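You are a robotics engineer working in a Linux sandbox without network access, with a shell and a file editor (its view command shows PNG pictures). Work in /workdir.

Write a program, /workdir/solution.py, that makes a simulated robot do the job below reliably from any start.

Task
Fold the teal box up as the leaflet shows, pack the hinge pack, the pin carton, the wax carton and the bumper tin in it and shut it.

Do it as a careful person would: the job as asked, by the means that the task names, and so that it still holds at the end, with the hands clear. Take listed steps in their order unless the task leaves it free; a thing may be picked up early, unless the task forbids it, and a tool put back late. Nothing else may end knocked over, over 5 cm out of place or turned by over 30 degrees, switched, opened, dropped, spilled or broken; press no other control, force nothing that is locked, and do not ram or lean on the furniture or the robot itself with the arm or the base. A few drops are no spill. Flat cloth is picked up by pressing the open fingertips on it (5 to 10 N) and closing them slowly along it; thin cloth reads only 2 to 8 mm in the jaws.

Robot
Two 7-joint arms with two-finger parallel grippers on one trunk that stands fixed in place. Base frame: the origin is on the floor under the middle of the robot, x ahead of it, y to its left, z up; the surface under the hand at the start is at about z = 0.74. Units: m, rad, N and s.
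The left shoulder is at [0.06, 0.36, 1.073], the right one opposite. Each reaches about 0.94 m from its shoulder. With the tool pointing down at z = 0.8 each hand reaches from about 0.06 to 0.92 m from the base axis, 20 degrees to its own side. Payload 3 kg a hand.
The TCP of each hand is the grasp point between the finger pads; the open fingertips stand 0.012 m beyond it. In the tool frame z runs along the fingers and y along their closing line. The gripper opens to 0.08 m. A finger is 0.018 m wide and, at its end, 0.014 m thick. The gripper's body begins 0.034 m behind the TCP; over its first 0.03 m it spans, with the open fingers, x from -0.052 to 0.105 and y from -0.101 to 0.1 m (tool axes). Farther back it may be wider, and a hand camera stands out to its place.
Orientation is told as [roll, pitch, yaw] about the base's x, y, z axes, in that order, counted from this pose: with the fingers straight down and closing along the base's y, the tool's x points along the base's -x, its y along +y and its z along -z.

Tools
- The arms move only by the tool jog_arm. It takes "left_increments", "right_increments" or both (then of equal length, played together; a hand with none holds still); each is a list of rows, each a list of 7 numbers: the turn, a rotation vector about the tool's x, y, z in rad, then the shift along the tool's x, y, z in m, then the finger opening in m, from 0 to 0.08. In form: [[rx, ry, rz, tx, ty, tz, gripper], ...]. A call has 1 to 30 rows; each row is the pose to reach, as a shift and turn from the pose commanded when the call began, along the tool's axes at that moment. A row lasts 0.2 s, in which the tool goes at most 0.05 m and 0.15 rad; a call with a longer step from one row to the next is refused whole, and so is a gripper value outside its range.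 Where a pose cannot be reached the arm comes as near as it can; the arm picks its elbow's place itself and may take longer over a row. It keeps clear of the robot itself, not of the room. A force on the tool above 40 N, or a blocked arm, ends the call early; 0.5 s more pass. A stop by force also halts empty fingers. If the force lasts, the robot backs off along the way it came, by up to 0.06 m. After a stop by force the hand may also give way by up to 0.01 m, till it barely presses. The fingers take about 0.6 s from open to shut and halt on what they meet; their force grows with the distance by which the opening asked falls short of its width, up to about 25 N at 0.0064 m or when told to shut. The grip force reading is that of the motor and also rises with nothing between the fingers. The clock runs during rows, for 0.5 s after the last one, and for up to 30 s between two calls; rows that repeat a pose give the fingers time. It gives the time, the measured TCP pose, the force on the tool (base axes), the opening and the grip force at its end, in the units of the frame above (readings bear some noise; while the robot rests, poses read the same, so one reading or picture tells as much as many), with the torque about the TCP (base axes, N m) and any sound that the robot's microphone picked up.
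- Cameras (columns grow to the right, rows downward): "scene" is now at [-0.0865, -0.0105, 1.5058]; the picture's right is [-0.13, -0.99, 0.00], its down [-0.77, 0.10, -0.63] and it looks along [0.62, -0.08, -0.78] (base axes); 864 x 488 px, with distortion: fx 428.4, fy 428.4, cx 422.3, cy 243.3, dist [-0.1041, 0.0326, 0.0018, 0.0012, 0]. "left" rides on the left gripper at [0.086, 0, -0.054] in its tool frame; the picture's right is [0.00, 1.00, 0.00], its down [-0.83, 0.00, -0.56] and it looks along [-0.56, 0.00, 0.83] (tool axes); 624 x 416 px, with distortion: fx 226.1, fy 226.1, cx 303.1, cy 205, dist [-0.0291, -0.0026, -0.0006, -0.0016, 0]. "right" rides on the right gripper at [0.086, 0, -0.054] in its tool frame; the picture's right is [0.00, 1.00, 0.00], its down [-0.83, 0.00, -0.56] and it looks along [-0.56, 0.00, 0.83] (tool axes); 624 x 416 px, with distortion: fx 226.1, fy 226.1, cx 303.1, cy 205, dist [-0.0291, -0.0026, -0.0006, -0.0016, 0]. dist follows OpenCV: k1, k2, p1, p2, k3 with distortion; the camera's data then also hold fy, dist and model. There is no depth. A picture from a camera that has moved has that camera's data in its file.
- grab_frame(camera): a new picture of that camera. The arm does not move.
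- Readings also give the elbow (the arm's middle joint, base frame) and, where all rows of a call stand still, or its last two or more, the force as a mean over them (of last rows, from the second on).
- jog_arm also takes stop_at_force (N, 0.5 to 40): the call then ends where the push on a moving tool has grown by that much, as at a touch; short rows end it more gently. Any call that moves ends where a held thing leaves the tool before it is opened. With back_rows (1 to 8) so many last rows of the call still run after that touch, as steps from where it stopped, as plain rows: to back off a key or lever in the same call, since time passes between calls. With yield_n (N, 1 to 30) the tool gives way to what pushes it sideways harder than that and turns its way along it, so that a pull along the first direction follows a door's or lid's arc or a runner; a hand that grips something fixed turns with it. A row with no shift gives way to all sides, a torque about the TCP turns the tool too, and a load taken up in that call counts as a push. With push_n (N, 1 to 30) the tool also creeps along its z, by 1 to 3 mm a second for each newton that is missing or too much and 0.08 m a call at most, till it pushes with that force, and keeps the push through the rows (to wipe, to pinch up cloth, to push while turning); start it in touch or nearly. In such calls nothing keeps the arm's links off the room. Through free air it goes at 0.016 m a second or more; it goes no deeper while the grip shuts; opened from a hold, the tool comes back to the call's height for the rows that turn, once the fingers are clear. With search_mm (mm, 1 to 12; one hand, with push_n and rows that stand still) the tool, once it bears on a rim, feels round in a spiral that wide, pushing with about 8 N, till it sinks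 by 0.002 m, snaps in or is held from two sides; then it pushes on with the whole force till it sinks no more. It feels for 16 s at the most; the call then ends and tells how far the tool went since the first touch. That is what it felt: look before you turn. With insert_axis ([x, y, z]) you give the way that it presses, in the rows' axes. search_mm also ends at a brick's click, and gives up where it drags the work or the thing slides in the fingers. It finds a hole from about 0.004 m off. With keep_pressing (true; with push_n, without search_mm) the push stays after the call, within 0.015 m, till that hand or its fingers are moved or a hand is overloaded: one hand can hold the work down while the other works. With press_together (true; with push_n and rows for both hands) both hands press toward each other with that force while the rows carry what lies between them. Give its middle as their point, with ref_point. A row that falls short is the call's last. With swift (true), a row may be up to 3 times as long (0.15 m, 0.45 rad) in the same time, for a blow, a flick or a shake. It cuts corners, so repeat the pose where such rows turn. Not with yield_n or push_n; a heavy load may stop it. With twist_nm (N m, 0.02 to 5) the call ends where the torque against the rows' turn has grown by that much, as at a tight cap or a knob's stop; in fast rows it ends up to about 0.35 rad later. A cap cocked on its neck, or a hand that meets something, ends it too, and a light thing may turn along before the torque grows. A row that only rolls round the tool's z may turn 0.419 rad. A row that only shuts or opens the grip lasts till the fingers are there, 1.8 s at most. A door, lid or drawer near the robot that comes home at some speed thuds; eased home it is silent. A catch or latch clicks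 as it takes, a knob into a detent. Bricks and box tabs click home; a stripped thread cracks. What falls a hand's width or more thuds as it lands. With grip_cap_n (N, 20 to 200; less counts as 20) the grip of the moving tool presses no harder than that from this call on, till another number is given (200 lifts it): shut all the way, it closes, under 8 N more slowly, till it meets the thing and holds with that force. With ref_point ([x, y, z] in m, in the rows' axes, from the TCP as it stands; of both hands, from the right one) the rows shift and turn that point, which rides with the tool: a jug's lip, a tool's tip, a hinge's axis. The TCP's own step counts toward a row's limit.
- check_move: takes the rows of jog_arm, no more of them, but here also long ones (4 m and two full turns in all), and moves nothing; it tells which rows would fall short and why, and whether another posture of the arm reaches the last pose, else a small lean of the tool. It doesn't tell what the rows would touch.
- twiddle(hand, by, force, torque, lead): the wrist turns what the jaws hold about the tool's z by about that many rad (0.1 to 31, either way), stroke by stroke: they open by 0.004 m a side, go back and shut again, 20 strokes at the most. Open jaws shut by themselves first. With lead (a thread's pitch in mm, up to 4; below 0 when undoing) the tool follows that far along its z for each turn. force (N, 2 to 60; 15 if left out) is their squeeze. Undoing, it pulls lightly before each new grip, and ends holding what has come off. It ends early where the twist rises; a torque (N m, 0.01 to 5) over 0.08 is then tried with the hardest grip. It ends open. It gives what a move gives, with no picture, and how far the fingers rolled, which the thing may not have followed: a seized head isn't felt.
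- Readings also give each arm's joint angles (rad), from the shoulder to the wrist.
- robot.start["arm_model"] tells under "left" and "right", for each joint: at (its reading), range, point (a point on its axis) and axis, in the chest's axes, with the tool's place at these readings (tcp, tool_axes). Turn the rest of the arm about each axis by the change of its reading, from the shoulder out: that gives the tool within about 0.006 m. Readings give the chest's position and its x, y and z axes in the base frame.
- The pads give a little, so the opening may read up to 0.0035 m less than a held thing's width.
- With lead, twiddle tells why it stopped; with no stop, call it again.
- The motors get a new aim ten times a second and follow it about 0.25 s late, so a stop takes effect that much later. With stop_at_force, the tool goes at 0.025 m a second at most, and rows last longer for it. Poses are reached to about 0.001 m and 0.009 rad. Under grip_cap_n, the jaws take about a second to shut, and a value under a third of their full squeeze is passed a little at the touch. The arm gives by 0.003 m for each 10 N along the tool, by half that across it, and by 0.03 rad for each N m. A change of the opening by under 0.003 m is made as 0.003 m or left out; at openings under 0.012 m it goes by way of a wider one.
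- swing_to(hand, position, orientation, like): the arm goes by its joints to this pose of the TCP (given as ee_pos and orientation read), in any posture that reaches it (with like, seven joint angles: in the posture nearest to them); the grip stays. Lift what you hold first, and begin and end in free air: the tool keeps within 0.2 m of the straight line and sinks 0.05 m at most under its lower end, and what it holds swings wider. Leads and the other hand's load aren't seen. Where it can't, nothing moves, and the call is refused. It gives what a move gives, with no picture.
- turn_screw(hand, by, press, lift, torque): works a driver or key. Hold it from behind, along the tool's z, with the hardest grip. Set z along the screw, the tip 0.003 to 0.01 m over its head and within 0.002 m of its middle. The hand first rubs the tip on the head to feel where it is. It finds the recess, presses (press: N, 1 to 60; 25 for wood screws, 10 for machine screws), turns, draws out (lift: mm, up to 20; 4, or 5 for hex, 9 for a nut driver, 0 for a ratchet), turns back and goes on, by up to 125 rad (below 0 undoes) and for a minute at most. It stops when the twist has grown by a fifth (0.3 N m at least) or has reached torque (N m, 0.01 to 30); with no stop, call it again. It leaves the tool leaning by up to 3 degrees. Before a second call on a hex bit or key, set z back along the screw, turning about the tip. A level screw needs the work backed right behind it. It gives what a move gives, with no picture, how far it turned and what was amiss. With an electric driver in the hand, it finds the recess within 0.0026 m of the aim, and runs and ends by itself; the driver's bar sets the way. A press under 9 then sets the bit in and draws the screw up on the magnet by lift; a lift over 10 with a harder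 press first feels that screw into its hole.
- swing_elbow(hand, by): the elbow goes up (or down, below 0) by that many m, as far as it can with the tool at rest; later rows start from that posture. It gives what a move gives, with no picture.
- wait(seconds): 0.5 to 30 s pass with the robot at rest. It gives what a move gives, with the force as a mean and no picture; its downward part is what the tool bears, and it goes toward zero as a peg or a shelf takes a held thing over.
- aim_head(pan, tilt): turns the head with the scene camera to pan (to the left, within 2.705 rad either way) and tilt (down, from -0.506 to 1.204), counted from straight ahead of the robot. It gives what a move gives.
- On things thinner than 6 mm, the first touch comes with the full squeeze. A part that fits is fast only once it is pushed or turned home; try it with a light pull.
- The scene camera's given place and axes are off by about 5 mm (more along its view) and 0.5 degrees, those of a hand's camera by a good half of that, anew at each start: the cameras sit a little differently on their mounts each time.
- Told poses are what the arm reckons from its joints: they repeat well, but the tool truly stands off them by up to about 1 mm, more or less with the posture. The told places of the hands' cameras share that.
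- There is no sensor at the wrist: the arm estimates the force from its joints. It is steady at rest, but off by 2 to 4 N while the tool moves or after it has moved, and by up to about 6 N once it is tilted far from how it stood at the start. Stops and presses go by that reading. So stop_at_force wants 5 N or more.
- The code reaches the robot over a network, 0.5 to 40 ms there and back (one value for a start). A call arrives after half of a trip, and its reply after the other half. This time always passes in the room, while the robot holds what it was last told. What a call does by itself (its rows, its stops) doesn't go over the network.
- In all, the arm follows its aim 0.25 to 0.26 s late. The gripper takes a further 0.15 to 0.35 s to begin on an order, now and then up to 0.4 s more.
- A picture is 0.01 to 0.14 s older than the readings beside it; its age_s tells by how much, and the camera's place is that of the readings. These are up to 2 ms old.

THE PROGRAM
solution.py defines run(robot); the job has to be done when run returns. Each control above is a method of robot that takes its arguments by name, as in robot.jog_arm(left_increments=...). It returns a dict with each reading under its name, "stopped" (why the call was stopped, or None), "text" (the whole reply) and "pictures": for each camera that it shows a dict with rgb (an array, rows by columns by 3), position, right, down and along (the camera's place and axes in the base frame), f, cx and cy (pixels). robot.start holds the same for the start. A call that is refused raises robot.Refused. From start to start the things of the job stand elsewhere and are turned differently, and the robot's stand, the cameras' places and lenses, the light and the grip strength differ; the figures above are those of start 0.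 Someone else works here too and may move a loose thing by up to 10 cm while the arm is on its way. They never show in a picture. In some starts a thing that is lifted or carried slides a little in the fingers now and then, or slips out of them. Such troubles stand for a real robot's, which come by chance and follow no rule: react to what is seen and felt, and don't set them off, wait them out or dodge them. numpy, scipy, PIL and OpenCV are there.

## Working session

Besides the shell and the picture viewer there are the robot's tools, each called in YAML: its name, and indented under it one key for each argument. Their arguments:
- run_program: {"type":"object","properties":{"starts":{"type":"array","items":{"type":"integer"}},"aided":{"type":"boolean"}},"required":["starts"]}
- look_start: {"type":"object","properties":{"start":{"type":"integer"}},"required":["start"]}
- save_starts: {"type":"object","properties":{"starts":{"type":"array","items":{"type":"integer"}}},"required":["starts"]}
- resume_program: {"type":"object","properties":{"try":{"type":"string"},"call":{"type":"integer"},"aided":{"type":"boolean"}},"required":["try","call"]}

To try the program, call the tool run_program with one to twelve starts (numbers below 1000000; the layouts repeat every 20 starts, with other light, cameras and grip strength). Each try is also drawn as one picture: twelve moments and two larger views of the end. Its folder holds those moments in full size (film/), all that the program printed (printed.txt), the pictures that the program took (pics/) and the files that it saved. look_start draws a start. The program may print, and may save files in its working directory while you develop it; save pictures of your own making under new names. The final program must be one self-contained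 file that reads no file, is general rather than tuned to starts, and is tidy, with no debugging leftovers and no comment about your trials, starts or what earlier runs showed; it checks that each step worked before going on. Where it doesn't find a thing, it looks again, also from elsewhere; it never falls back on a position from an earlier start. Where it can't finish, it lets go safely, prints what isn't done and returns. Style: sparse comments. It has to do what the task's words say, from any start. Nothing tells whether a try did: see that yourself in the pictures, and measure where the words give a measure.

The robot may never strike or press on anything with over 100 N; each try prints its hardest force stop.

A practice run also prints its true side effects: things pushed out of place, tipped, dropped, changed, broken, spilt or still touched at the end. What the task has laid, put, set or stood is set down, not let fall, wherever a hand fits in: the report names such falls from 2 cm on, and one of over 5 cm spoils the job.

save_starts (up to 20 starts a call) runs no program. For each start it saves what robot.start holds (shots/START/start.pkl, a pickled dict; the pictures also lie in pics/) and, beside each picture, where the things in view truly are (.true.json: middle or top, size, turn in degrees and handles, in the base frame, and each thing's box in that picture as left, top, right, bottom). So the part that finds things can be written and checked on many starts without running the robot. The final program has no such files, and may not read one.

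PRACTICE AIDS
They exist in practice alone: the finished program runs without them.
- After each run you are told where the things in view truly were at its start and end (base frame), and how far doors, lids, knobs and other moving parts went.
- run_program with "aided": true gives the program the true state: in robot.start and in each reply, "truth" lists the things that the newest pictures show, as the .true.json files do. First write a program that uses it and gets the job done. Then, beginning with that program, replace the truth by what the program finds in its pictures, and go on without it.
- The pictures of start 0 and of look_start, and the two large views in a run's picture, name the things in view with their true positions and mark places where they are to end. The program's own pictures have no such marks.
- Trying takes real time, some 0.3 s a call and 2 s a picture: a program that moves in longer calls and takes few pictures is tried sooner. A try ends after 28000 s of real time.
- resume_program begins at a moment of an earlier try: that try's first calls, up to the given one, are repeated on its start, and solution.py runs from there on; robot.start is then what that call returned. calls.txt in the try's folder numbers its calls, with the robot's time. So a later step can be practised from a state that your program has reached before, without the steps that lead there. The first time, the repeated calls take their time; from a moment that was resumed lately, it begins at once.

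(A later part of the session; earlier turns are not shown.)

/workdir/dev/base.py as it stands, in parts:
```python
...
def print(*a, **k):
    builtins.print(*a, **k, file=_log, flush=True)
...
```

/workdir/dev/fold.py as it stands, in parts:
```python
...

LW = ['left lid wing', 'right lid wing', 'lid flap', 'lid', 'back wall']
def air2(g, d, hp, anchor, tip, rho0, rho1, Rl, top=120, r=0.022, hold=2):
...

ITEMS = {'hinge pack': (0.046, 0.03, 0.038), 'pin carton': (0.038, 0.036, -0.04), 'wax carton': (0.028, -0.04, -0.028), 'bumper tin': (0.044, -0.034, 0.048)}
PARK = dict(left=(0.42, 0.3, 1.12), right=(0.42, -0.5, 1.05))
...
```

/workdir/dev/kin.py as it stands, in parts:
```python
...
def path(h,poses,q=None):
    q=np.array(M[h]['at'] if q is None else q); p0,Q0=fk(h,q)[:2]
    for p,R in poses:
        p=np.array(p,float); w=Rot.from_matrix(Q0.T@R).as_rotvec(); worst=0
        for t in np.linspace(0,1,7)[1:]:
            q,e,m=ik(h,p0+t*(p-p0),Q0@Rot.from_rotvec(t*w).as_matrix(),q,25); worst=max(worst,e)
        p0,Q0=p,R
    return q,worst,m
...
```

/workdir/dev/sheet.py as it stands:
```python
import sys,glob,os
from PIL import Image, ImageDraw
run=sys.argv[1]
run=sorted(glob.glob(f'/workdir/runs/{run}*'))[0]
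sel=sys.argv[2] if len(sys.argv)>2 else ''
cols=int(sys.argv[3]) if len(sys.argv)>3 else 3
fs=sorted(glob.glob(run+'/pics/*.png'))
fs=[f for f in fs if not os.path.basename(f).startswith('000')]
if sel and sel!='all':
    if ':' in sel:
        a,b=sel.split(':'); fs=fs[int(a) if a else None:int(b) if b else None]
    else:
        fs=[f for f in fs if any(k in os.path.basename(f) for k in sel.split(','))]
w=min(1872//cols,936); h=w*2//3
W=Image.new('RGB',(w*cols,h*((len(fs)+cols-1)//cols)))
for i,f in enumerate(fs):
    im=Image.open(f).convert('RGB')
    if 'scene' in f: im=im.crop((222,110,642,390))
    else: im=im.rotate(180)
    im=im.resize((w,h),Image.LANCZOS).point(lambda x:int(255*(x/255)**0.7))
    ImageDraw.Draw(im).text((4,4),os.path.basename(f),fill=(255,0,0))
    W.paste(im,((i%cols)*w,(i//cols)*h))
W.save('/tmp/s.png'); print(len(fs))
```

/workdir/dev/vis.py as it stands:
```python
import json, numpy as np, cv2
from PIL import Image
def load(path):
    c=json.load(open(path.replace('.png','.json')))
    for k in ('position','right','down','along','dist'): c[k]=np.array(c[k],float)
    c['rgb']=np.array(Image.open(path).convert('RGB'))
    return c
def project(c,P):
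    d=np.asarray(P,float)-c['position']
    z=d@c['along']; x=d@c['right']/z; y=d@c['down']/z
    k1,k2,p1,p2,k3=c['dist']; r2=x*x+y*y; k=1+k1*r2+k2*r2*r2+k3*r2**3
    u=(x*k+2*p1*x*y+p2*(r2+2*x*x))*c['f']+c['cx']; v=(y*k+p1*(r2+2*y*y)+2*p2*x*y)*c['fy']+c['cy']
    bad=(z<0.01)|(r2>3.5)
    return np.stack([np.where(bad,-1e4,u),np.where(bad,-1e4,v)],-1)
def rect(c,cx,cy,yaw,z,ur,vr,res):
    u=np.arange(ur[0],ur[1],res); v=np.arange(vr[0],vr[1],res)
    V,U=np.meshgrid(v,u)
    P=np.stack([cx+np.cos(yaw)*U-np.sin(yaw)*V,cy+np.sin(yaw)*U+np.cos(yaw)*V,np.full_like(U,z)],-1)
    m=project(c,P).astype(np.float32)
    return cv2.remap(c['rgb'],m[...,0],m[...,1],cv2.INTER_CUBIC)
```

```bash
cd /workdir; cut -c1-220 runs/053*/log.txt | sed "s/'left lid wing'/lw/;s/'right lid wing'/rw/"; python dev/sheet.py 053 scene 3
```

```text
130 t=563.8 | l p=[ -0.5  49.4 127.8] e=[-0.5  0.4  0. ] r=0.3 F=[0.2, -1.2, 1.0] g=0.08/0.4 
       [0.477, -0.205, 0.741] 0.0 0 {lw: 87.0, rw: 90.0, 'lid flap': 51.1, 'lid': 39.4, 'back wall': 90.5}
140 t=565.0 | l p=[  0.2  51.3 107.2] e=[0.2 0.1 0.9] r=0.5 F=[0.0, -1.2, 1.7] g=0.08/0.0 
       [0.477, -0.205, 0.741] 0.0 0 {lw: 87.0, rw: 90.0, 'lid flap': 51.1, 'lid': 49.1, 'back wall': 90.5}
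150 t=566.2 | l p=[ 0.6 59.6 88.8] e=[0.6 0.4 0.4] r=0.4 F=[-0.4, -0.8, 1.0] g=0.08/0.4 
       [0.477, -0.205, 0.741] 0.0 0 {lw: 87.0, rw: 90.0, 'lid flap': 51.1, 'lid': 59.3, 'back wall': 90.5}
156 t=567.4 | l p=[ 0.5 70.7 77. ] e=[ 0.5 -0.   0.5] r=0.3 F=[-1.1, -2.3, 0.8] g=0.08/0.1 
       [0.477, -0.205, 0.741] 0.0 0 {lw: 87.0, rw: 90.0, 'lid flap': 51.1, 'lid': 65.3, 'back wall': 90.5}
saddle t=569.2 | l p=[ 0.2 70.3 63.6] e=[ 0.2 -0.4  0.6] r=0.4 F=[-0.6, -0.2, 2.1] g=0.08/0.2 
       [0.476, -0.206, 0.741] 0.0 0 {lw: 87.0, rw: 90.0, 'lid': 64.8, 'back wall': 90.5}
saddle t=570.4 | l p=[ 0.1 62.6 66.8] e=[ 0.1 -0.1  0.2] r=0.3 F=[0.8, 2.4, -0.5] g=0.08/0.1 
       [0.476, -0.214, 0.741] 1.0 0 {lw: 87.0, rw: 90.0, 'lid': 62.4, 'back wall': 90.5}
swing right [-0.33  0.02  0.    2.5   0.72  0.97 -0.85] 0.53 [-0.302, 0.021, -0.024, 2.503, 0.719, 0.977, -0.848] None
at flap t=577.8 | r p=[  -0.6 -119.7   99.5] e=[-0.6 -0.8  0.3] r=0.2 F=[2.2, -2.7, 0.8] g=0.0299/0.2 
       [0.476, -0.214, 0.741] 1.0 0 {lw: 87.0, 'lid flap': 66.8, 'lid': 64.8, 'back wall': 88.9}
   truth [([0.476, -0.214, 0.741], 1.0, 0)] {'lid flap': 66.8, 'back wall': 88.9, 'wall top': 81.0, 'lid': 64.8, 'front wall': 89.5, 'inner wall': 98.1, 'left back ear': 89.5, 'left front ear': 89.6, lw: 87.
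phi65 t=579.0 | r p=[  -0.2 -115.7   93.4] e=[-0.2 -0.5  0.5] r=0.2 F=[0.8, -3.2, 1.3] g=0.03/0.1 
       [0.476, -0.212, 0.741] 1.0 0 {lw: 87.0, 'lid flap': 68.2, 'lid': 70.9, 'back wall': 84.7}
phi80 t=580.0 | r p=[  -0.1 -111.1   88.2] e=[-0.1 -1.2  0.5] r=0.2 F=[1.6, -4.2, 1.2] g=0.0298/0.0 
       [0.476, -0.208, 0.741] 0.0 0 {lw: 87.1, 'lid flap': 72.7, 'lid': 72.0, 'back wall': 84.9}
phi92 t=581.0 | r p=[  -0.2 -106.3   85.4] e=[-0.2 -1.4  0.7] r=0.2 F=[1.4, -5.7, 0.7] g=0.0296/0.1 
       [0.476, -0.208, 0.741] 0.0 0 {lw: 87.1, 'lid flap': 84.3, 'lid': 71.9, 'back wall': 84.8}
phi104 t=582.0 | r p=[  -0.1 -100.8   83.4] e=[-0.1 -1.4  0.6] r=0.2 F=[0.9, -5.6, 0.8] g=0.0296/0.1 
       [0.477, -0.208, 0.741] 1.0 0 {lw: 87.0, 'lid flap': 96.4, 'lid': 71.7, 'back wall': 84.8}
th160 t=583.1 | l p=[-0.3 61.4 65.7] e=[-0.3  0.6  1. ] r=0.4 F=[0.6, 3.7, 1.4] g=0.08/0.6 | r p=[  -0.4 -103.3   73.4] e=[-0.4 -0.7  0.4] r=0.2 F=[0.0, -3.7, 2.1] g=0.0298/0.1 
       [0.476, -0.207, 0.741] 1.0 0 {lw: 87.1, 'lid flap': 95.4, 'lid': 74.7, 'back wall': 85.3}
th164 t=584.3 | l p=[ 0.2 59.6 64.4] e=[0.2 0.7 1.7] r=0.5 F=[1.1, 2.5, 2.0] g=0.08/0.1 | r p=[  -0.2 -105.4   65.1] e=[-0.2 -1.4  0.2] r=0.2 F=[-0.4, -4.3, 1.8] g=0.0296/0.1 
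       [0.476, -0.207, 0.741] 0.0 0 {lw: 87.2, 'lid flap': 95.0, 'lid': 77.3, 'back wall': 85.8}
th167 t=585.1 | l p=[ 0.5 57.3 64.6] e=[ 0.5 -0.3  3.5] r=0.7 F=[-1.2, 4.4, 5.6] g=0.0798/0.0 | r p=[   0.  -106.4   61.6] e=[ 0.  -1.6  0.1] r=0.1 F=[1.6, -4.1, -0.7] g=0.0294/0.0 
       [0.476, -0.207, 0.741] 0.0 0 {lw: 87.3, 'lid flap': 96.7, 'lid': 76.4, 'back wall': 87.9}
th170 t=585.9 | l p=[ 0.9 55.8 64.6] e=[ 0.9 -0.6  5.2] r=1.0 F=[-1.9, 3.6, 7.7] g=0.08/0.1 | r p=[  -0.2 -107.7   58.8] e=[-0.2 -2.  -0.3] r=0.3 F=[1.8, -4.8, -1.6] g=0.0293/0.1 
       [0.477, -0.207, 0.741] 1.0 0 {lw: 87.3, 'lid flap': 98.6, 'lid': 76.2, 'back wall': 89.5}
   truth [([0.477, -0.207, 0.741], 1.0, 0)] {'wall top': 81.0, 'lid flap': 98.6, 'front wall': 89.5, 'inner wall': 98.1, 'back wall': 89.5, 'lid': 76.2, 'left front ear': 89.6, 'left back ear': 89.6, lw: 87.
       [0.477, -0.207, 0.741] 1.0 0 {lw: 87.4, 'lid flap': 94.2, 'lid': 79.9, 'back wall': 88.6}
th174 t=590.0 | l p=[ 0.  54.6 57.9] e=[ 0.  -0.2  1. ] r=0.3 F=[-0.5, 2.4, 3.0] g=0.08/0.1 
       [0.476, -0.207, 0.741] 1.0 0 {lw: 87.5, 'lid flap': 91.7, 'lid': 85.9, 'back wall': 87.7}
th178 t=590.8 | l p=[ 0.3 53.1 54.6] e=[ 0.3 -0.3  0.3] r=0.3 F=[-0.6, 1.4, 2.0] g=0.08/0.0 
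       [0.476, -0.207, 0.741] 1.0 0 {lw: 87.6, 'lid flap': 89.2, 'lid': 90.1, 'back wall': 87.8}
th181 t=591.6 | l p=[ 0.3 52.4 53.8] e=[0.3 0.  1.6] r=0.3 F=[0.8, 1.1, 2.6] g=0.08/0.1 
       [0.476, -0.207, 0.741] 1.0 0 {lw: 87.7, 'lid flap': 87.9, 'lid': 91.8, 'back wall': 88.1}
       [0.476, -0.207, 0.741] 1.0 0 {lw: 87.7, 'lid flap': 87.4, 'lid': 92.3, 'back wall': 87.9}
       [0.476, -0.207, 0.741] 1.0 0 {lw: 87.7, 'lid flap': 87.4, 'lid': 92.3, 'back wall': 87.9}
       [0.476, -0.207, 0.741] 1.0 0 {lw: 87.7, 'lid flap': 87.4, 'lid': 92.3, 'back wall': 87.9}
       [0.476, -0.207, 0.741] 1.0 0 {lw: 87.7, 'lid flap': 87.4, 'lid': 92.3, 'back wall': 87.9}
       [0.476, -0.207, 0.741] 1.0 0 {lw: 87.7, 'lid flap': 87.4, 'lid': 92.3, 'back wall': 87.9}
   truth [] {'back wall': 87.9, 'wall top': 81.0, 'lid': 92.3, 'left back ear': 89.4, 'front wall': 89.5, 'inner wall': 98.1, 'lid flap': 87.4, lw: 87.7, 'right side': 89.2, 'left side': 89.2}
4
```

View /tmp/s.png

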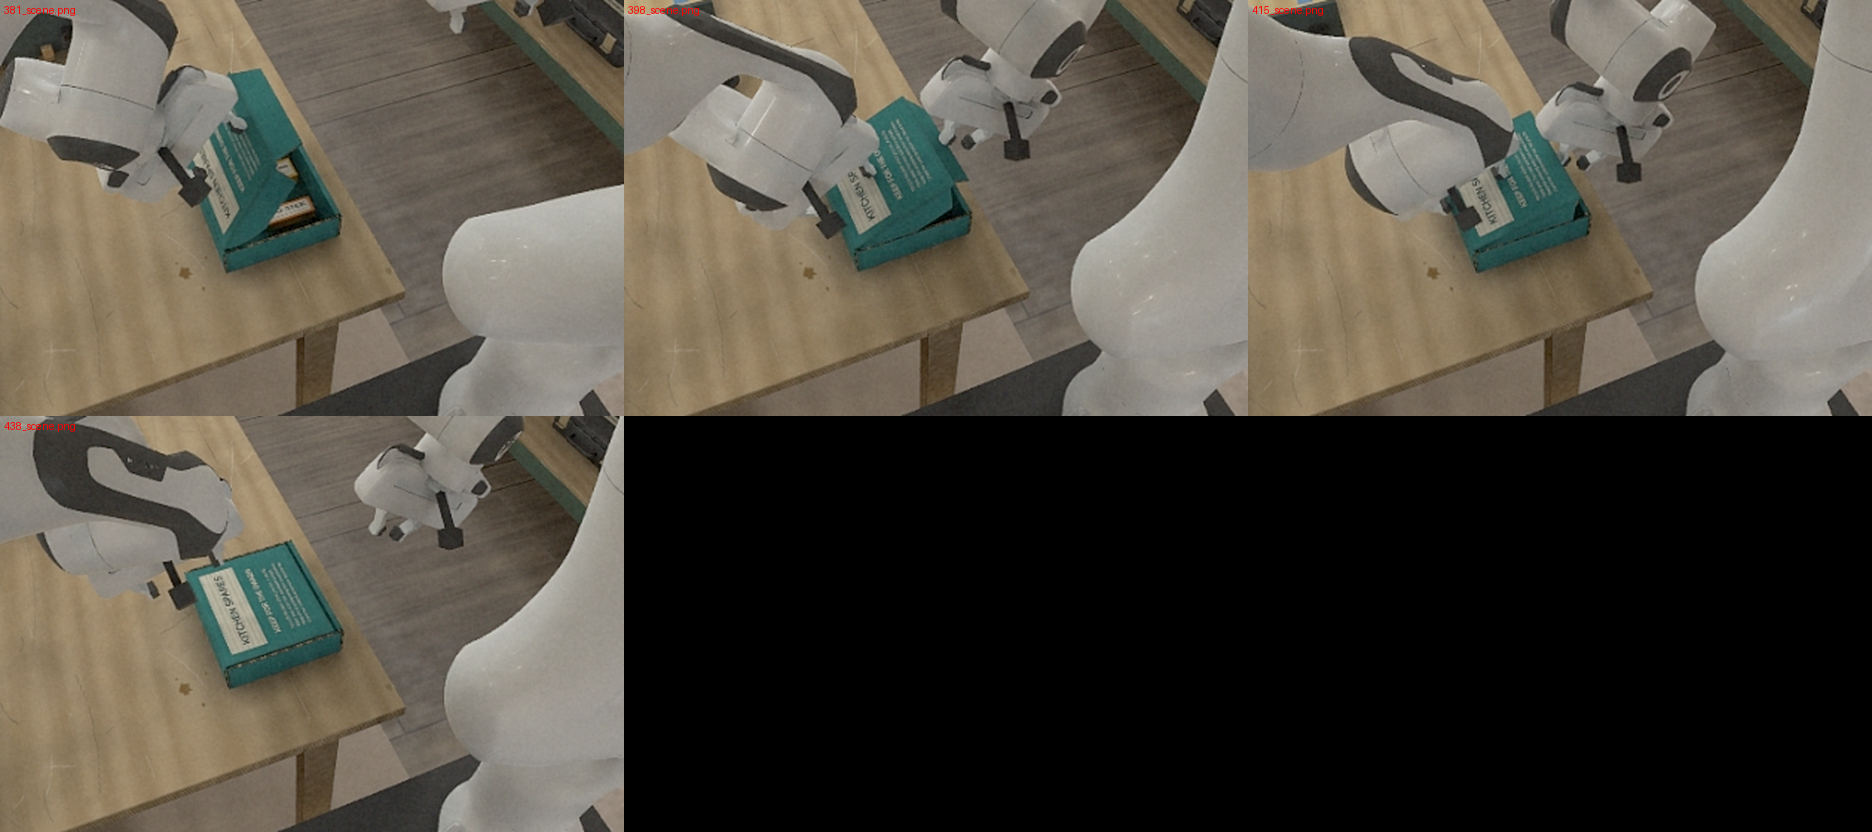

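```bash
cd /workdir; cp solution.py dev/close053.py; for r in 019 021 034 035 036 037 038; do echo "== $r"; sed -n '/^def run/,$p' runs/$r*/solution.py; done
```

```text
== 019
def run(robot):
    g = Rig(robot); g.frame(); at = g.at
    robot.aim_head(pan=-0.4, tilt=0.9)
    drag(g)
    session(g)
    g.move(right=[at((0.05, -0.2, 0.2), rx(45)), at((0.05, -0.1, 0.15), Q, 0)])
    press(g, 0.19); locate(g)
    for s in (-1, 1):
        crease_side(g, s); locate(g)
    for s in (-1, 1):
        ear(g, s, -1)
    unpress(g); press(g, 0.28); locate(g)
    for s in (-1, 1):
        ear(g, s, 1)
    g.move(right=[at((0.05, -0.2, 0.15), I)])
    unpress(g)
    g.move(left=[at((0, 0.28, 0.25), L)]); locate(g)
== 021
def run(robot):
    g = Rig(robot); g.moved = ['left']; locate(g); at = g.at
    g.cmd['left'] = (g.cmd['left'][0] - [0, 0, 0.0076], g.cmd['left'][1])
    unpress(g); g.cmd['left'] = g.pose('left')
    g.move(right=[at((0.05, -0.1, 0.1), Q, 0)])
    press(g, 0.19, 0.002); locate(g)
    for s in (-1, 1):
        ear(g, s, -1)
    unpress(g); press(g, 0.318, 0.002); locate(g)
    for s in (-1, 1):
        ear(g, s, 1)
    g.move(right=[at((0.05, -0.2, 0.15), Q)])
    unpress(g)
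    g.move(left=[at((0, 0.28, 0.25), L)]); locate(g)
== 034
def run(robot):
    g = Rig(robot); g.moved = ['left']; locate(g); at = g.at
    g.move(right=[at((0.03, -0.3, 0.15), H, 0.04)])
    hold_side(g); angles(g, 'left', FW)
    front2(g)
== 035
def run(robot):
    g = Rig(robot); g.moved = ['right']; g.grip['left'] = 0; g.grip['right'] = 0.04
    g.B = rz(0); g.o = np.array([0.476, -0.204, 0.74]); at = g.at
    g.T['teal box'] = dict(centre=[0.476, -0.204, 0.741], yaw=0, tilt=0)
    u = 0.03
    def F(v, z, lean, gap=0.04):
        return at((u, v, z), rx(lean), gap, off=(0, gap / 2, 0.012))
    g.move(right=[F(-0.056, 0.042, 30)], step=0.004); g.show('a'); angles(g, 'right', FW)
    g.move(left=[(None, None, 0.04)], hold=2)
    p, R = g.cmd['left']
    g.move(left=[(p + [0, 0.02, 0.08], None, None), at((0.05, 0.3, 0.2), L)]); angles(g, 'right', FW)
    for w in [(-0.054, 0.038, 20), (-0.052, 0.033, 10), (-0.051, 0.028, 0)]:
        g.move(right=[F(*w)], step=0.004, turn=0.06); g.show('fork'); angles(g, 'right', FW)
    for gap, z in ((0.032, 0.025), (0.024, 0.022), (0.016, 0.018), (0.012, 0.015)):
        g.move(right=[at((u, -0.0885 + gap / 2, z), rx(0), gap)], step=0.003, hold=2); g.show('close'); angles(g, 'right', FW)
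    g.move(right=[at((u, -0.083, 0.015), I, 0)], hold=2); g.show('shut'); angles(g, 'right', FW)
    g.peek()
== 036
def run(robot):
    g = Rig(robot); g.moved = ['right']; g.grip['left'] = 0.04; g.grip['right'] = 0.0
    g.B = rz(0); g.o = np.array([0.476, -0.204, 0.74]); at = g.at
    g.T['teal box'] = dict(centre=[0.476, -0.204, 0.741], yaw=0, tilt=0)
    u = 0.03
    g.move(right=[(None, None, 0.04)], hold=2); g.show('open'); angles(g, 'right', FW)
    g.move(right=[at((u, -0.0885 + 0.02, 0.012), I)], step=0.004); g.show('down'); angles(g, 'right', FW)
    for gap in (0.032, 0.026, 0.02, 0.014):
        g.move(right=[at((u, -0.0885 + gap / 2, 0.012), I, gap)], step=0.003, hold=2); g.show('close'); angles(g, 'right', FW)
        g.cmd['right'] = g.pose('right')
    g.move(right=[(None, None, 0)], hold=2); g.show('shut'); angles(g, 'right', FW)
    g.peek()
== 037
def run(robot):
    g = Rig(robot); g.moved = ['right']; g.grip['left'] = 0.04; g.grip['right'] = 0.04
    g.B = rz(0); g.o = np.array([0.476, -0.205, 0.74]); at = g.at
    g.T['teal box'] = dict(centre=[0.476, -0.204, 0.741], yaw=0, tilt=0)
    u = 0.03
    g.show('start')
    for z in (0.022, 0.016, 0.012):
        g.move(right=[at((u, -0.0885 + 0.02, z), I)], step=0.004); g.show('down'); angles(g, 'right', FW)
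    for gap in (0.032, 0.026, 0.02, 0.014):
        g.move(right=[at((u, -0.0885 + gap / 2, 0.012), I, gap)], step=0.003, hold=2); g.show('close'); angles(g, 'right', FW)
    g.move(right=[(None, None, 0)], hold=2); g.show('shut'); angles(g, 'right', FW)
    g.peek()
== 038
def run(robot):
    g = Rig(robot); g.moved = ['right']; g.grip['left'] = 0.04; g.grip['right'] = 0.0
    g.B = rz(0); g.o = np.array([0.475, -0.205, 0.74]); at = g.at
    g.T['teal box'] = dict(centre=[0.476, -0.204, 0.741], yaw=0, tilt=0)
    u = 0.03
    g.show('start')
    g.move(right=[(None, None, 0.0125)], hold=3); g.show('ajar'); angles(g, 'right', FW); g.peek()
    for z in (0.008, 0.005, 0.002):
        p, R, _ = at((u, -0.083, z), I); p[:2] = g.cmd['right'][0][:2]
        g.move(right=[(p, None, None)], step=0.002); g.show('down'); angles(g, 'right', FW)
    g.move(right=[(None, None, 0.0)], hold=3); g.show('shut'); angles(g, 'right', FW)
    g.move(right=[(None, None, 0.0125)], hold=3); g.show('ajar'); angles(g, 'right', FW)
    g.move(right=[(None, None, 0.016)], hold=3); g.show('ajar'); angles(g, 'right', FW)
    g.move(right=[(None, None, 0.03)], hold=3); g.show('open'); angles(g, 'right', FW)
    p, R = g.cmd['right']
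    g.move(right=[(p + [0, 0, 0.012], None, None)], step=0.003); g.show('up'); angles(g, 'right', FW)
    g.peek()
```

```bash
cd /workdir; cat > /tmp/ov.py <<'E'
import sys; sys.path.insert(0,'dev')
from vis import *
import json
ims=[]
for k in range(20):
    c=load(f'shots/{k}/pics/000_scene.png')
    T={}
    for cam in ('left','right','scene'):
        for t in json.load(open(f'shots/{k}/pics/000_{cam}.true.json'))['things']:
            T.setdefault(t['name'],t)
            if t['name']=='leg socket': T['s%.2f'%t['centre'][1]]=t
    im=rect(c,0,0,0,0.74,(0.18,0.95),(-0.56,0.38),0.0025)[::-1,::-1].copy()
    cv2.putText(im,str(k),(3,18),0,0.7,(255,255,0),2)
    for y in (-0.5,-0.4,-0.3): cv2.line(im,(int((0.38-y)/0.0025),298),(int((0.38-y)/0.0025),308),(255,0,0),1)
    ims.append(im)
    b=T['teal box']; f=lambda n: (tuple(np.round(T[n]['centre'][:2],2).tolist()) if n in T else None)
    print(k,f('teal box'),b['yaw'],'|',*[f(n) for n in ('hinge pack','pin carton','wax carton','bumper tin')],'| leaf',f('leaflet'),T['leaflet']['yaw'],'| sock',[f(n) for n in T if n[0]=='s' and n[1] in '-0'][:1],[n for n in T if not n.startswith(('teal','hinge pack','pin c','wax','bumper','leaf','leg','s0','s-'))])
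Image.fromarray(np.vstack([np.hstack(ims[i:i+5]) for i in range(0,20,5)])).save('/tmp/s.png')
E
python /tmp/ov.py
```

```text
0 (0.47, -0.17) -4.0 | (0.69, 0.05) (0.68, -0.12) (0.61, 0.09) (0.71, 0.17) | leaf (0.53, 0.35) -2.0 | sock [(0.8, 0.14)] []
1 (0.49, -0.2) -7.0 | (0.67, -0.13) (0.75, 0.0) (0.78, 0.1) (0.65, -0.02) | leaf (0.51, 0.35) -3.0 | sock [] []
2 (0.52, -0.15) -34.0 | (0.75, -0.0) (0.7, -0.12) (0.64, 0.14) (0.74, 0.18) | leaf (0.54, 0.34) 0.0 | sock [] []
3 (0.51, -0.1) 38.0 | (0.77, -0.1) (0.71, 0.06) (0.69, 0.18) (0.79, 0.01) | leaf (0.62, 0.35) 0.0 | sock [] []Traceback (most recent call last):
  File "/tmp/ov.py", line 17, in <module>
    print(k,f('teal box'),b['yaw'],'|',*[f(n) for n in ('hinge pack','pin carton','wax carton','bumper tin')],'| leaf',f('leaflet'),T['leaflet']['yaw'],'| sock',[f(n) for n in T if n[0]=='s' and n[1] in '-0'][:1],[n for n in T if not n.startswith(('teal','hinge pack','pin c','wax','bumper','leaf','leg','s0','s-'))])
                                                                                                                                    ~^^^^^^^^^^^
KeyError: 'leaflet'
```

View /tmp/s.png

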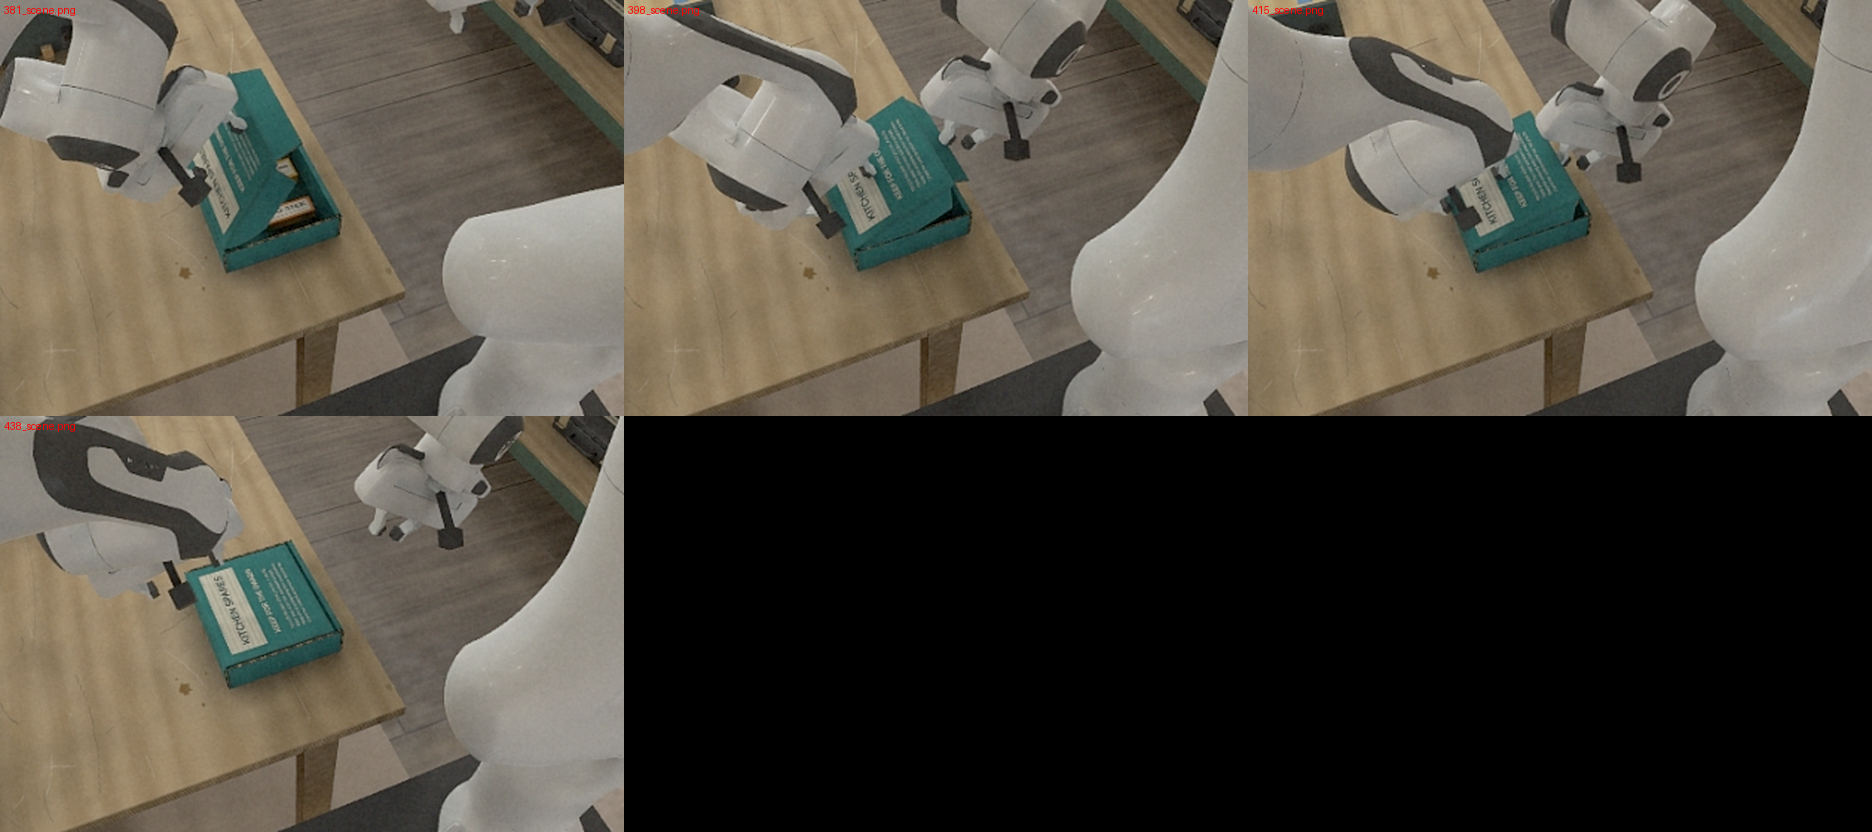

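```bash
cd /workdir; sed -i "s/T\['leaflet'\]\['yaw'\]/T.get('leaflet',{}).get('yaw')/" /tmp/ov.py; python /tmp/ov.py | tail -16
```

```text
4 (0.51, -0.32) -13.0 | (0.61, -0.14) (0.71, -0.14) (0.71, 0.01) (0.67, 0.09) | leaf None None | sock [] ['shop rag']
5 (0.39, -0.19) -8.0 | (0.62, -0.12) (0.68, 0.12) (0.6, -0.03) (0.71, -0.07) | leaf (0.47, 0.31) 2.0 | sock [(0.8, 0.18)] []
6 (0.47, -0.13) -33.0 | (0.72, -0.19) (0.78, -0.05) (0.71, 0.02) (0.76, 0.15) | leaf (0.57, 0.3) -1.0 | sock [] []
7 (0.53, -0.15) 35.0 | (0.79, -0.14) (0.76, 0.09) (0.73, -0.05) (0.6, 0.12) | leaf (0.56, 0.3) 2.0 | sock [] []
8 (0.49, -0.05) 39.0 | (0.74, 0.18) (0.7, 0.02) (0.61, 0.15) (0.76, -0.06) | leaf (0.54, 0.35) -3.0 | sock [(0.84, 0.23)] []
9 (0.4, -0.24) -29.0 | (0.64, -0.25) (0.59, -0.11) (0.69, -0.12) (0.72, 0.01) | leaf (0.53, 0.24) -1.0 | sock [] []
10 (0.37, -0.24) -7.0 | (0.62, -0.04) (0.69, 0.06) (0.66, -0.18) (0.58, 0.05) | leaf (0.52, 0.24) -3.0 | sock [] []
11 (0.43, -0.16) -25.0 | (0.7, 0.05) (0.68, -0.16) (0.75, -0.04) (0.69, 0.14) | leaf (0.55, 0.34) -5.0 | sock [] []
12 (0.43, -0.22) 2.0 | (0.7, -0.07) (0.71, -0.19) (0.61, 0.02) (0.71, 0.06) | leaf (0.52, 0.24) -4.0 | sock [] []
13 (0.37, -0.21) -4.0 | (0.64, -0.14) (0.6, -0.0) (0.71, 0.02) (0.68, 0.11) | leaf (0.47, 0.26) -1.0 | sock [] []
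14 (0.48, -0.14) -10.0 | (0.76, -0.09) (0.7, 0.02) (0.76, 0.12) (0.79, -0.0) | leaf (0.58, 0.35) 0.0 | sock [] []
15 (0.45, -0.24) -25.0 | (0.75, -0.24) (0.63, -0.3) (0.75, -0.07) (0.65, -0.14) | leaf (0.51, 0.21) 1.0 | sock [] []
16 (0.46, -0.17) 21.0 | (0.65, -0.01) (0.67, -0.09) (0.76, 0.08) (0.64, 0.17) | leaf (0.52, 0.35) 0.0 | sock [(0.84, 0.23)] []
17 (0.54, -0.23) 7.0 | (0.71, -0.18) (0.75, 0.04) (0.75, -0.06) (0.63, 0.09) | leaf (0.5, 0.26) -1.0 | sock [] []
18 (0.49, -0.17) -3.0 | (0.65, 0.01) (0.71, 0.2) (0.74, 0.09) (0.73, -0.05) | leaf (0.55, 0.35) 0.0 | sock [] []
19 (0.46, -0.13) 2.0 | (0.76, -0.08) (0.67, 0.16) (0.76, 0.14) (0.65, -0.07) | leaf (0.5, 0.35) 2.0 | sock [] []
```

View /tmp/s.png

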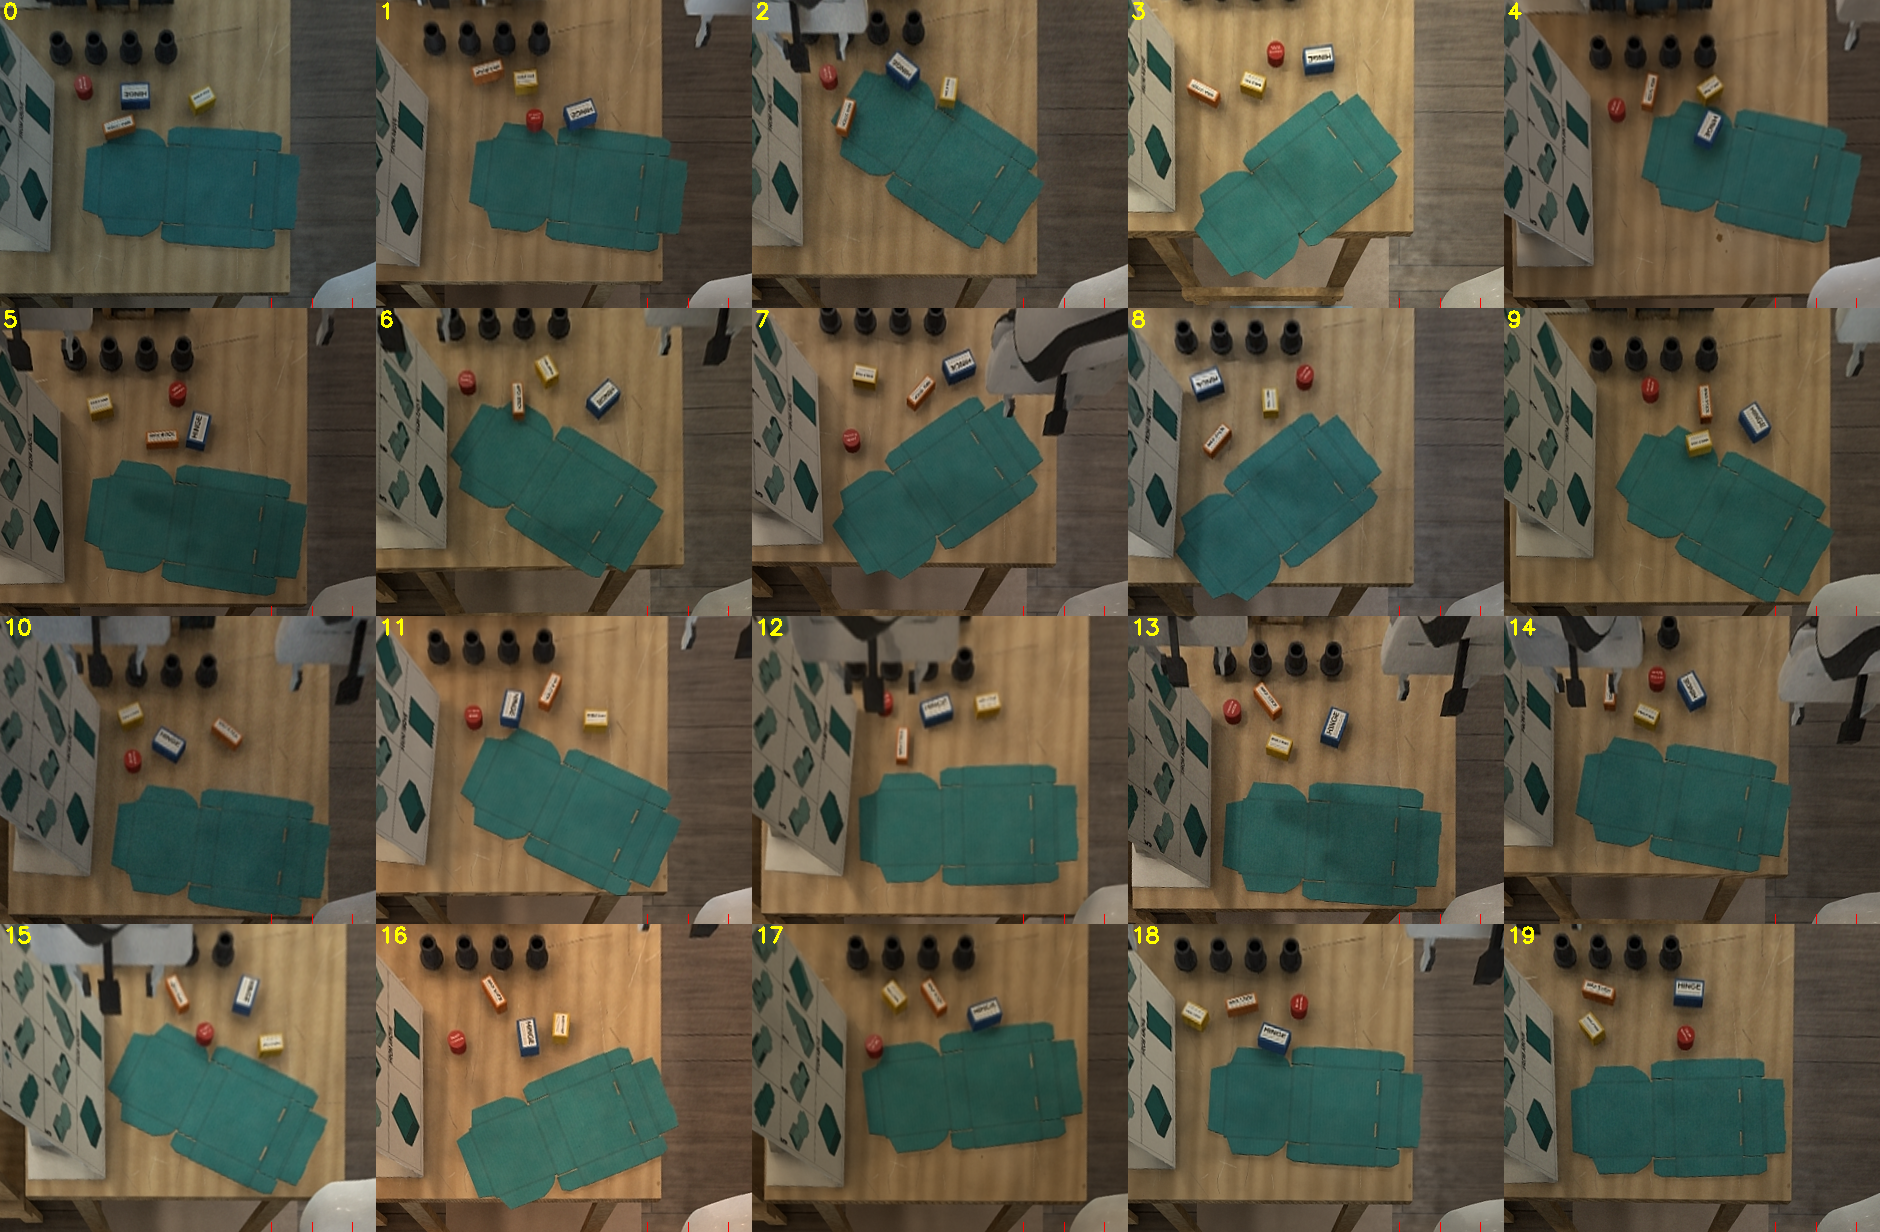

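save_starts:
  starts: [20,21,22,23,24,25,26,27,28,29,30,31,32,33,34,35,36,37,38,39]

```text
shots/20: start.pkl, pics/000_scene.true.json, pics/000_right.true.json, pics/000_left.true.json
shots/21: start.pkl, pics/000_scene.true.json, pics/000_right.true.json, pics/000_left.true.json
shots/22: start.pkl, pics/000_scene.true.json, pics/000_right.true.json, pics/000_left.true.json
shots/23: start.pkl, pics/000_scene.true.json, pics/000_right.true.json, pics/000_left.true.json
shots/24: start.pkl, pics/000_scene.true.json, pics/000_right.true.json, pics/000_left.true.json
shots/25: start.pkl, pics/000_scene.true.json, pics/000_right.true.json, pics/000_left.true.json
shots/26: start.pkl, pics/000_scene.true.json, pics/000_right.true.json, pics/000_left.true.json
shots/27: start.pkl, pics/000_scene.true.json, pics/000_right.true.json, pics/000_left.true.json
shots/28: start.pkl, pics/000_scene.true.json, pics/000_right.true.json, pics/000_left.true.json
shots/29: start.pkl, pics/000_scene.true.json, pics/000_right.true.json, pics/000_left.true.json
shots/30: start.pkl, pics/000_scene.true.json, pics/000_right.true.json, pics/000_left.true.json
shots/31: start.pkl, pics/000_scene.true.json, pics/000_right.true.json, pics/000_left.true.json
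shots/32: start.pkl, pics/000_scene.true.json, pics/000_right.true.json, pics/000_left.true.json
shots/33: start.pkl, pics/000_scene.true.json, pics/000_right.true.json, pics/000_left.true.json
shots/34: start.pkl, pics/000_scene.true.json, pics/000_right.true.json, pics/000_left.true.json
shots/35: start.pkl, pics/000_scene.true.json, pics/000_right.true.json, pics/000_left.true.json
shots/36: start.pkl, pics/000_scene.true.json, pics/000_right.true.json, pics/000_left.true.json
shots/37: start.pkl, pics/000_scene.true.json, pics/000_right.true.json, pics/000_left.true.json
shots/38: start.pkl, pics/000_scene.true.json, pics/000_right.true.json, pics/000_left.true.json
shots/39: start.pkl, pics/000_scene.true.json, pics/000_right.true.json, pics/000_left.true.json
```

```bash
cd /workdir; cat > /tmp/col.py <<'E'
import sys; sys.path.insert(0,'dev')
from vis import *
import json,pickle,os
s=pickle.load(open('shots/0/start.pkl','rb')); print({k:(v if k!='rgb' else v.dtype) for k,v in s['pictures']['left'].items()})
import matplotlib; matplotlib.use('Agg')
E
python /tmp/col.py 2>&1 | tail -3; ls shots | wc -l; ls runs/053*/pics | head -4; python - <<'E'
import json,pickle
for k in range(0,40,3):
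    s=pickle.load(open(f'/workdir/shots/{k}/start.pkl','rb'))
    T={t['name']:t for t in json.load(open(f'/workdir/shots/{k}/pics/000_scene.true.json'))['things']}
    print(k,s['chest position'],s['head pan, tilt'],T['teal box']['size'],T['teal box']['foot_top_z'],T['teal box']['centre'],[T[n]['size'] for n in ('hinge pack','pin carton','wax carton','bumper tin') if n in T][:2], s['left_ee_pos'],s['right_ee_pos'])
E
```

```text
    import matplotlib; matplotlib.use('Agg')
    ^^^^^^^^^^^^^^^^^
ModuleNotFoundError: No module named 'matplotlib'
40
381_scene.json
381_scene.png
383_left.json
383_left.png
0 [0.0001, -0.0001, 1.073] [-0.134, 0.892] [0.193, 0.173, 0.003] [0.74, 0.743] [0.47, -0.166, 0.741] [[0.072, 0.046, 0.021], [0.056, 0.038, 0.02]] [0.6313, 0.1621, 0.9907] [0.6076, -0.2973, 1.0281]
3 [-0.0002, 0.0, 1.0729] [0.087, 0.881] [0.193, 0.173, 0.003] [0.74, 0.743] [0.513, -0.103, 0.741] [[0.072, 0.046, 0.021], [0.056, 0.038, 0.02]] [0.6109, 0.2418, 1.0004] [0.5675, -0.2227, 1.0613]
6 [0.0001, -0.0, 1.073] [0.03, 0.897] [0.193, 0.173, 0.003] [0.74, 0.743] [0.47, -0.131, 0.741] [[0.072, 0.046, 0.021], [0.056, 0.038, 0.02]] [0.5151, 0.176, 1.0481] [0.5716, -0.2869, 0.9778]
9 [-0.0, -0.0, 1.073] [-0.377, 0.946] [0.193, 0.173, 0.003] [0.74, 0.743] [0.396, -0.238, 0.741] [[0.072, 0.046, 0.021], [0.056, 0.038, 0.02]] [0.5673, 0.1003, 1.0782] [0.4152, -0.3433, 1.072]
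12 [-0.0001, -0.0002, 1.0729] [-0.059, 0.913] [0.193, 0.173, 0.003] [0.74, 0.743] [0.426, -0.221, 0.741] [[0.072, 0.046, 0.021], [0.056, 0.038, 0.02]] [0.4087, 0.0392, 1.0652] [0.503, -0.3908, 1.0732]
15 [0.0001, 0.0, 1.0729] [-0.302, 0.873] [0.193, 0.173, 0.003] [0.74, 0.743] [0.45, -0.235, 0.741] [[0.072, 0.046, 0.021], [0.056, 0.038, 0.02]] [0.4088, 0.0337, 1.073] [0.5158, -0.4412, 1.0216]
18 [-0.0001, 0.0, 1.073] [-0.129, 0.864] [0.193, 0.173, 0.003] [0.74, 0.743] [0.494, -0.167, 0.742] [[0.072, 0.046, 0.021], [0.056, 0.038, 0.02]] [0.5715, 0.2885, 1.0063] [0.4812, -0.2759, 1.0561]
21 [-0.0001, 0.0001, 1.0729] [-0.175, 0.857] [0.193, 0.173, 0.003] [0.74, 0.743] [0.491, -0.201, 0.742] [[0.072, 0.046, 0.021], [0.056, 0.038, 0.02]] [0.6012, 0.1295, 1.0022] [0.5767, -0.2988, 1.0627]
24 [0.0002, 0.0, 1.0729] [-0.211, 0.859] [0.193, 0.173, 0.003] [0.74, 0.743] [0.506, -0.316, 0.742] [[0.072, 0.046, 0.021], [0.056, 0.038, 0.02]] [0.5992, 0.1249, 1.0421] [0.4684, -0.4062, 1.0773]
27 [0.0002, -0.0001, 1.0731] [-0.086, 0.84] [0.193, 0.173, 0.003] [0.74, 0.743] [0.534, -0.147, 0.741] [[0.072, 0.046, 0.021], [0.056, 0.038, 0.02]] [0.5051, 0.1386, 0.985] [0.4996, -0.2544, 0.9981]
30 [-0.0001, 0.0002, 1.073] [-0.208, 0.934] [0.193, 0.173, 0.003] [0.74, 0.743] [0.368, -0.243, 0.741] [[0.072, 0.046, 0.021], [0.056, 0.038, 0.02]] [0.4796, 0.0704, 0.9765] [0.4692, -0.268, 1.0155]
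33 [-0.0001, 0.0002, 1.0728] [-0.087, 0.923] [0.193, 0.173, 0.003] [0.74, 0.743] [0.367, -0.207, 0.741] [[0.072, 0.046, 0.021], [0.056, 0.038, 0.02]] [0.6529, 0.1678, 1.0362] [0.5425, -0.3574, 0.9828]
36 [0.0001, -0.0, 1.0732] [-0.223, 0.908] [0.193, 0.173, 0.003] [0.74, 0.743] [0.456, -0.173, 0.741] [[0.072, 0.046, 0.021], [0.056, 0.038, 0.02]] [0.6127, 0.2165, 1.0703] [0.5729, -0.2399, 1.0547]
39 [0.0001, -0.0001, 1.073] [-0.051, 0.869] [0.193, 0.173, 0.003] [0.74, 0.743] [0.463, -0.129, 0.741] [[0.072, 0.046, 0.021], [0.056, 0.038, 0.02]] [0.5355, 0.2558, 0.9912] [0.4607, -0.2369, 1.0484]
```

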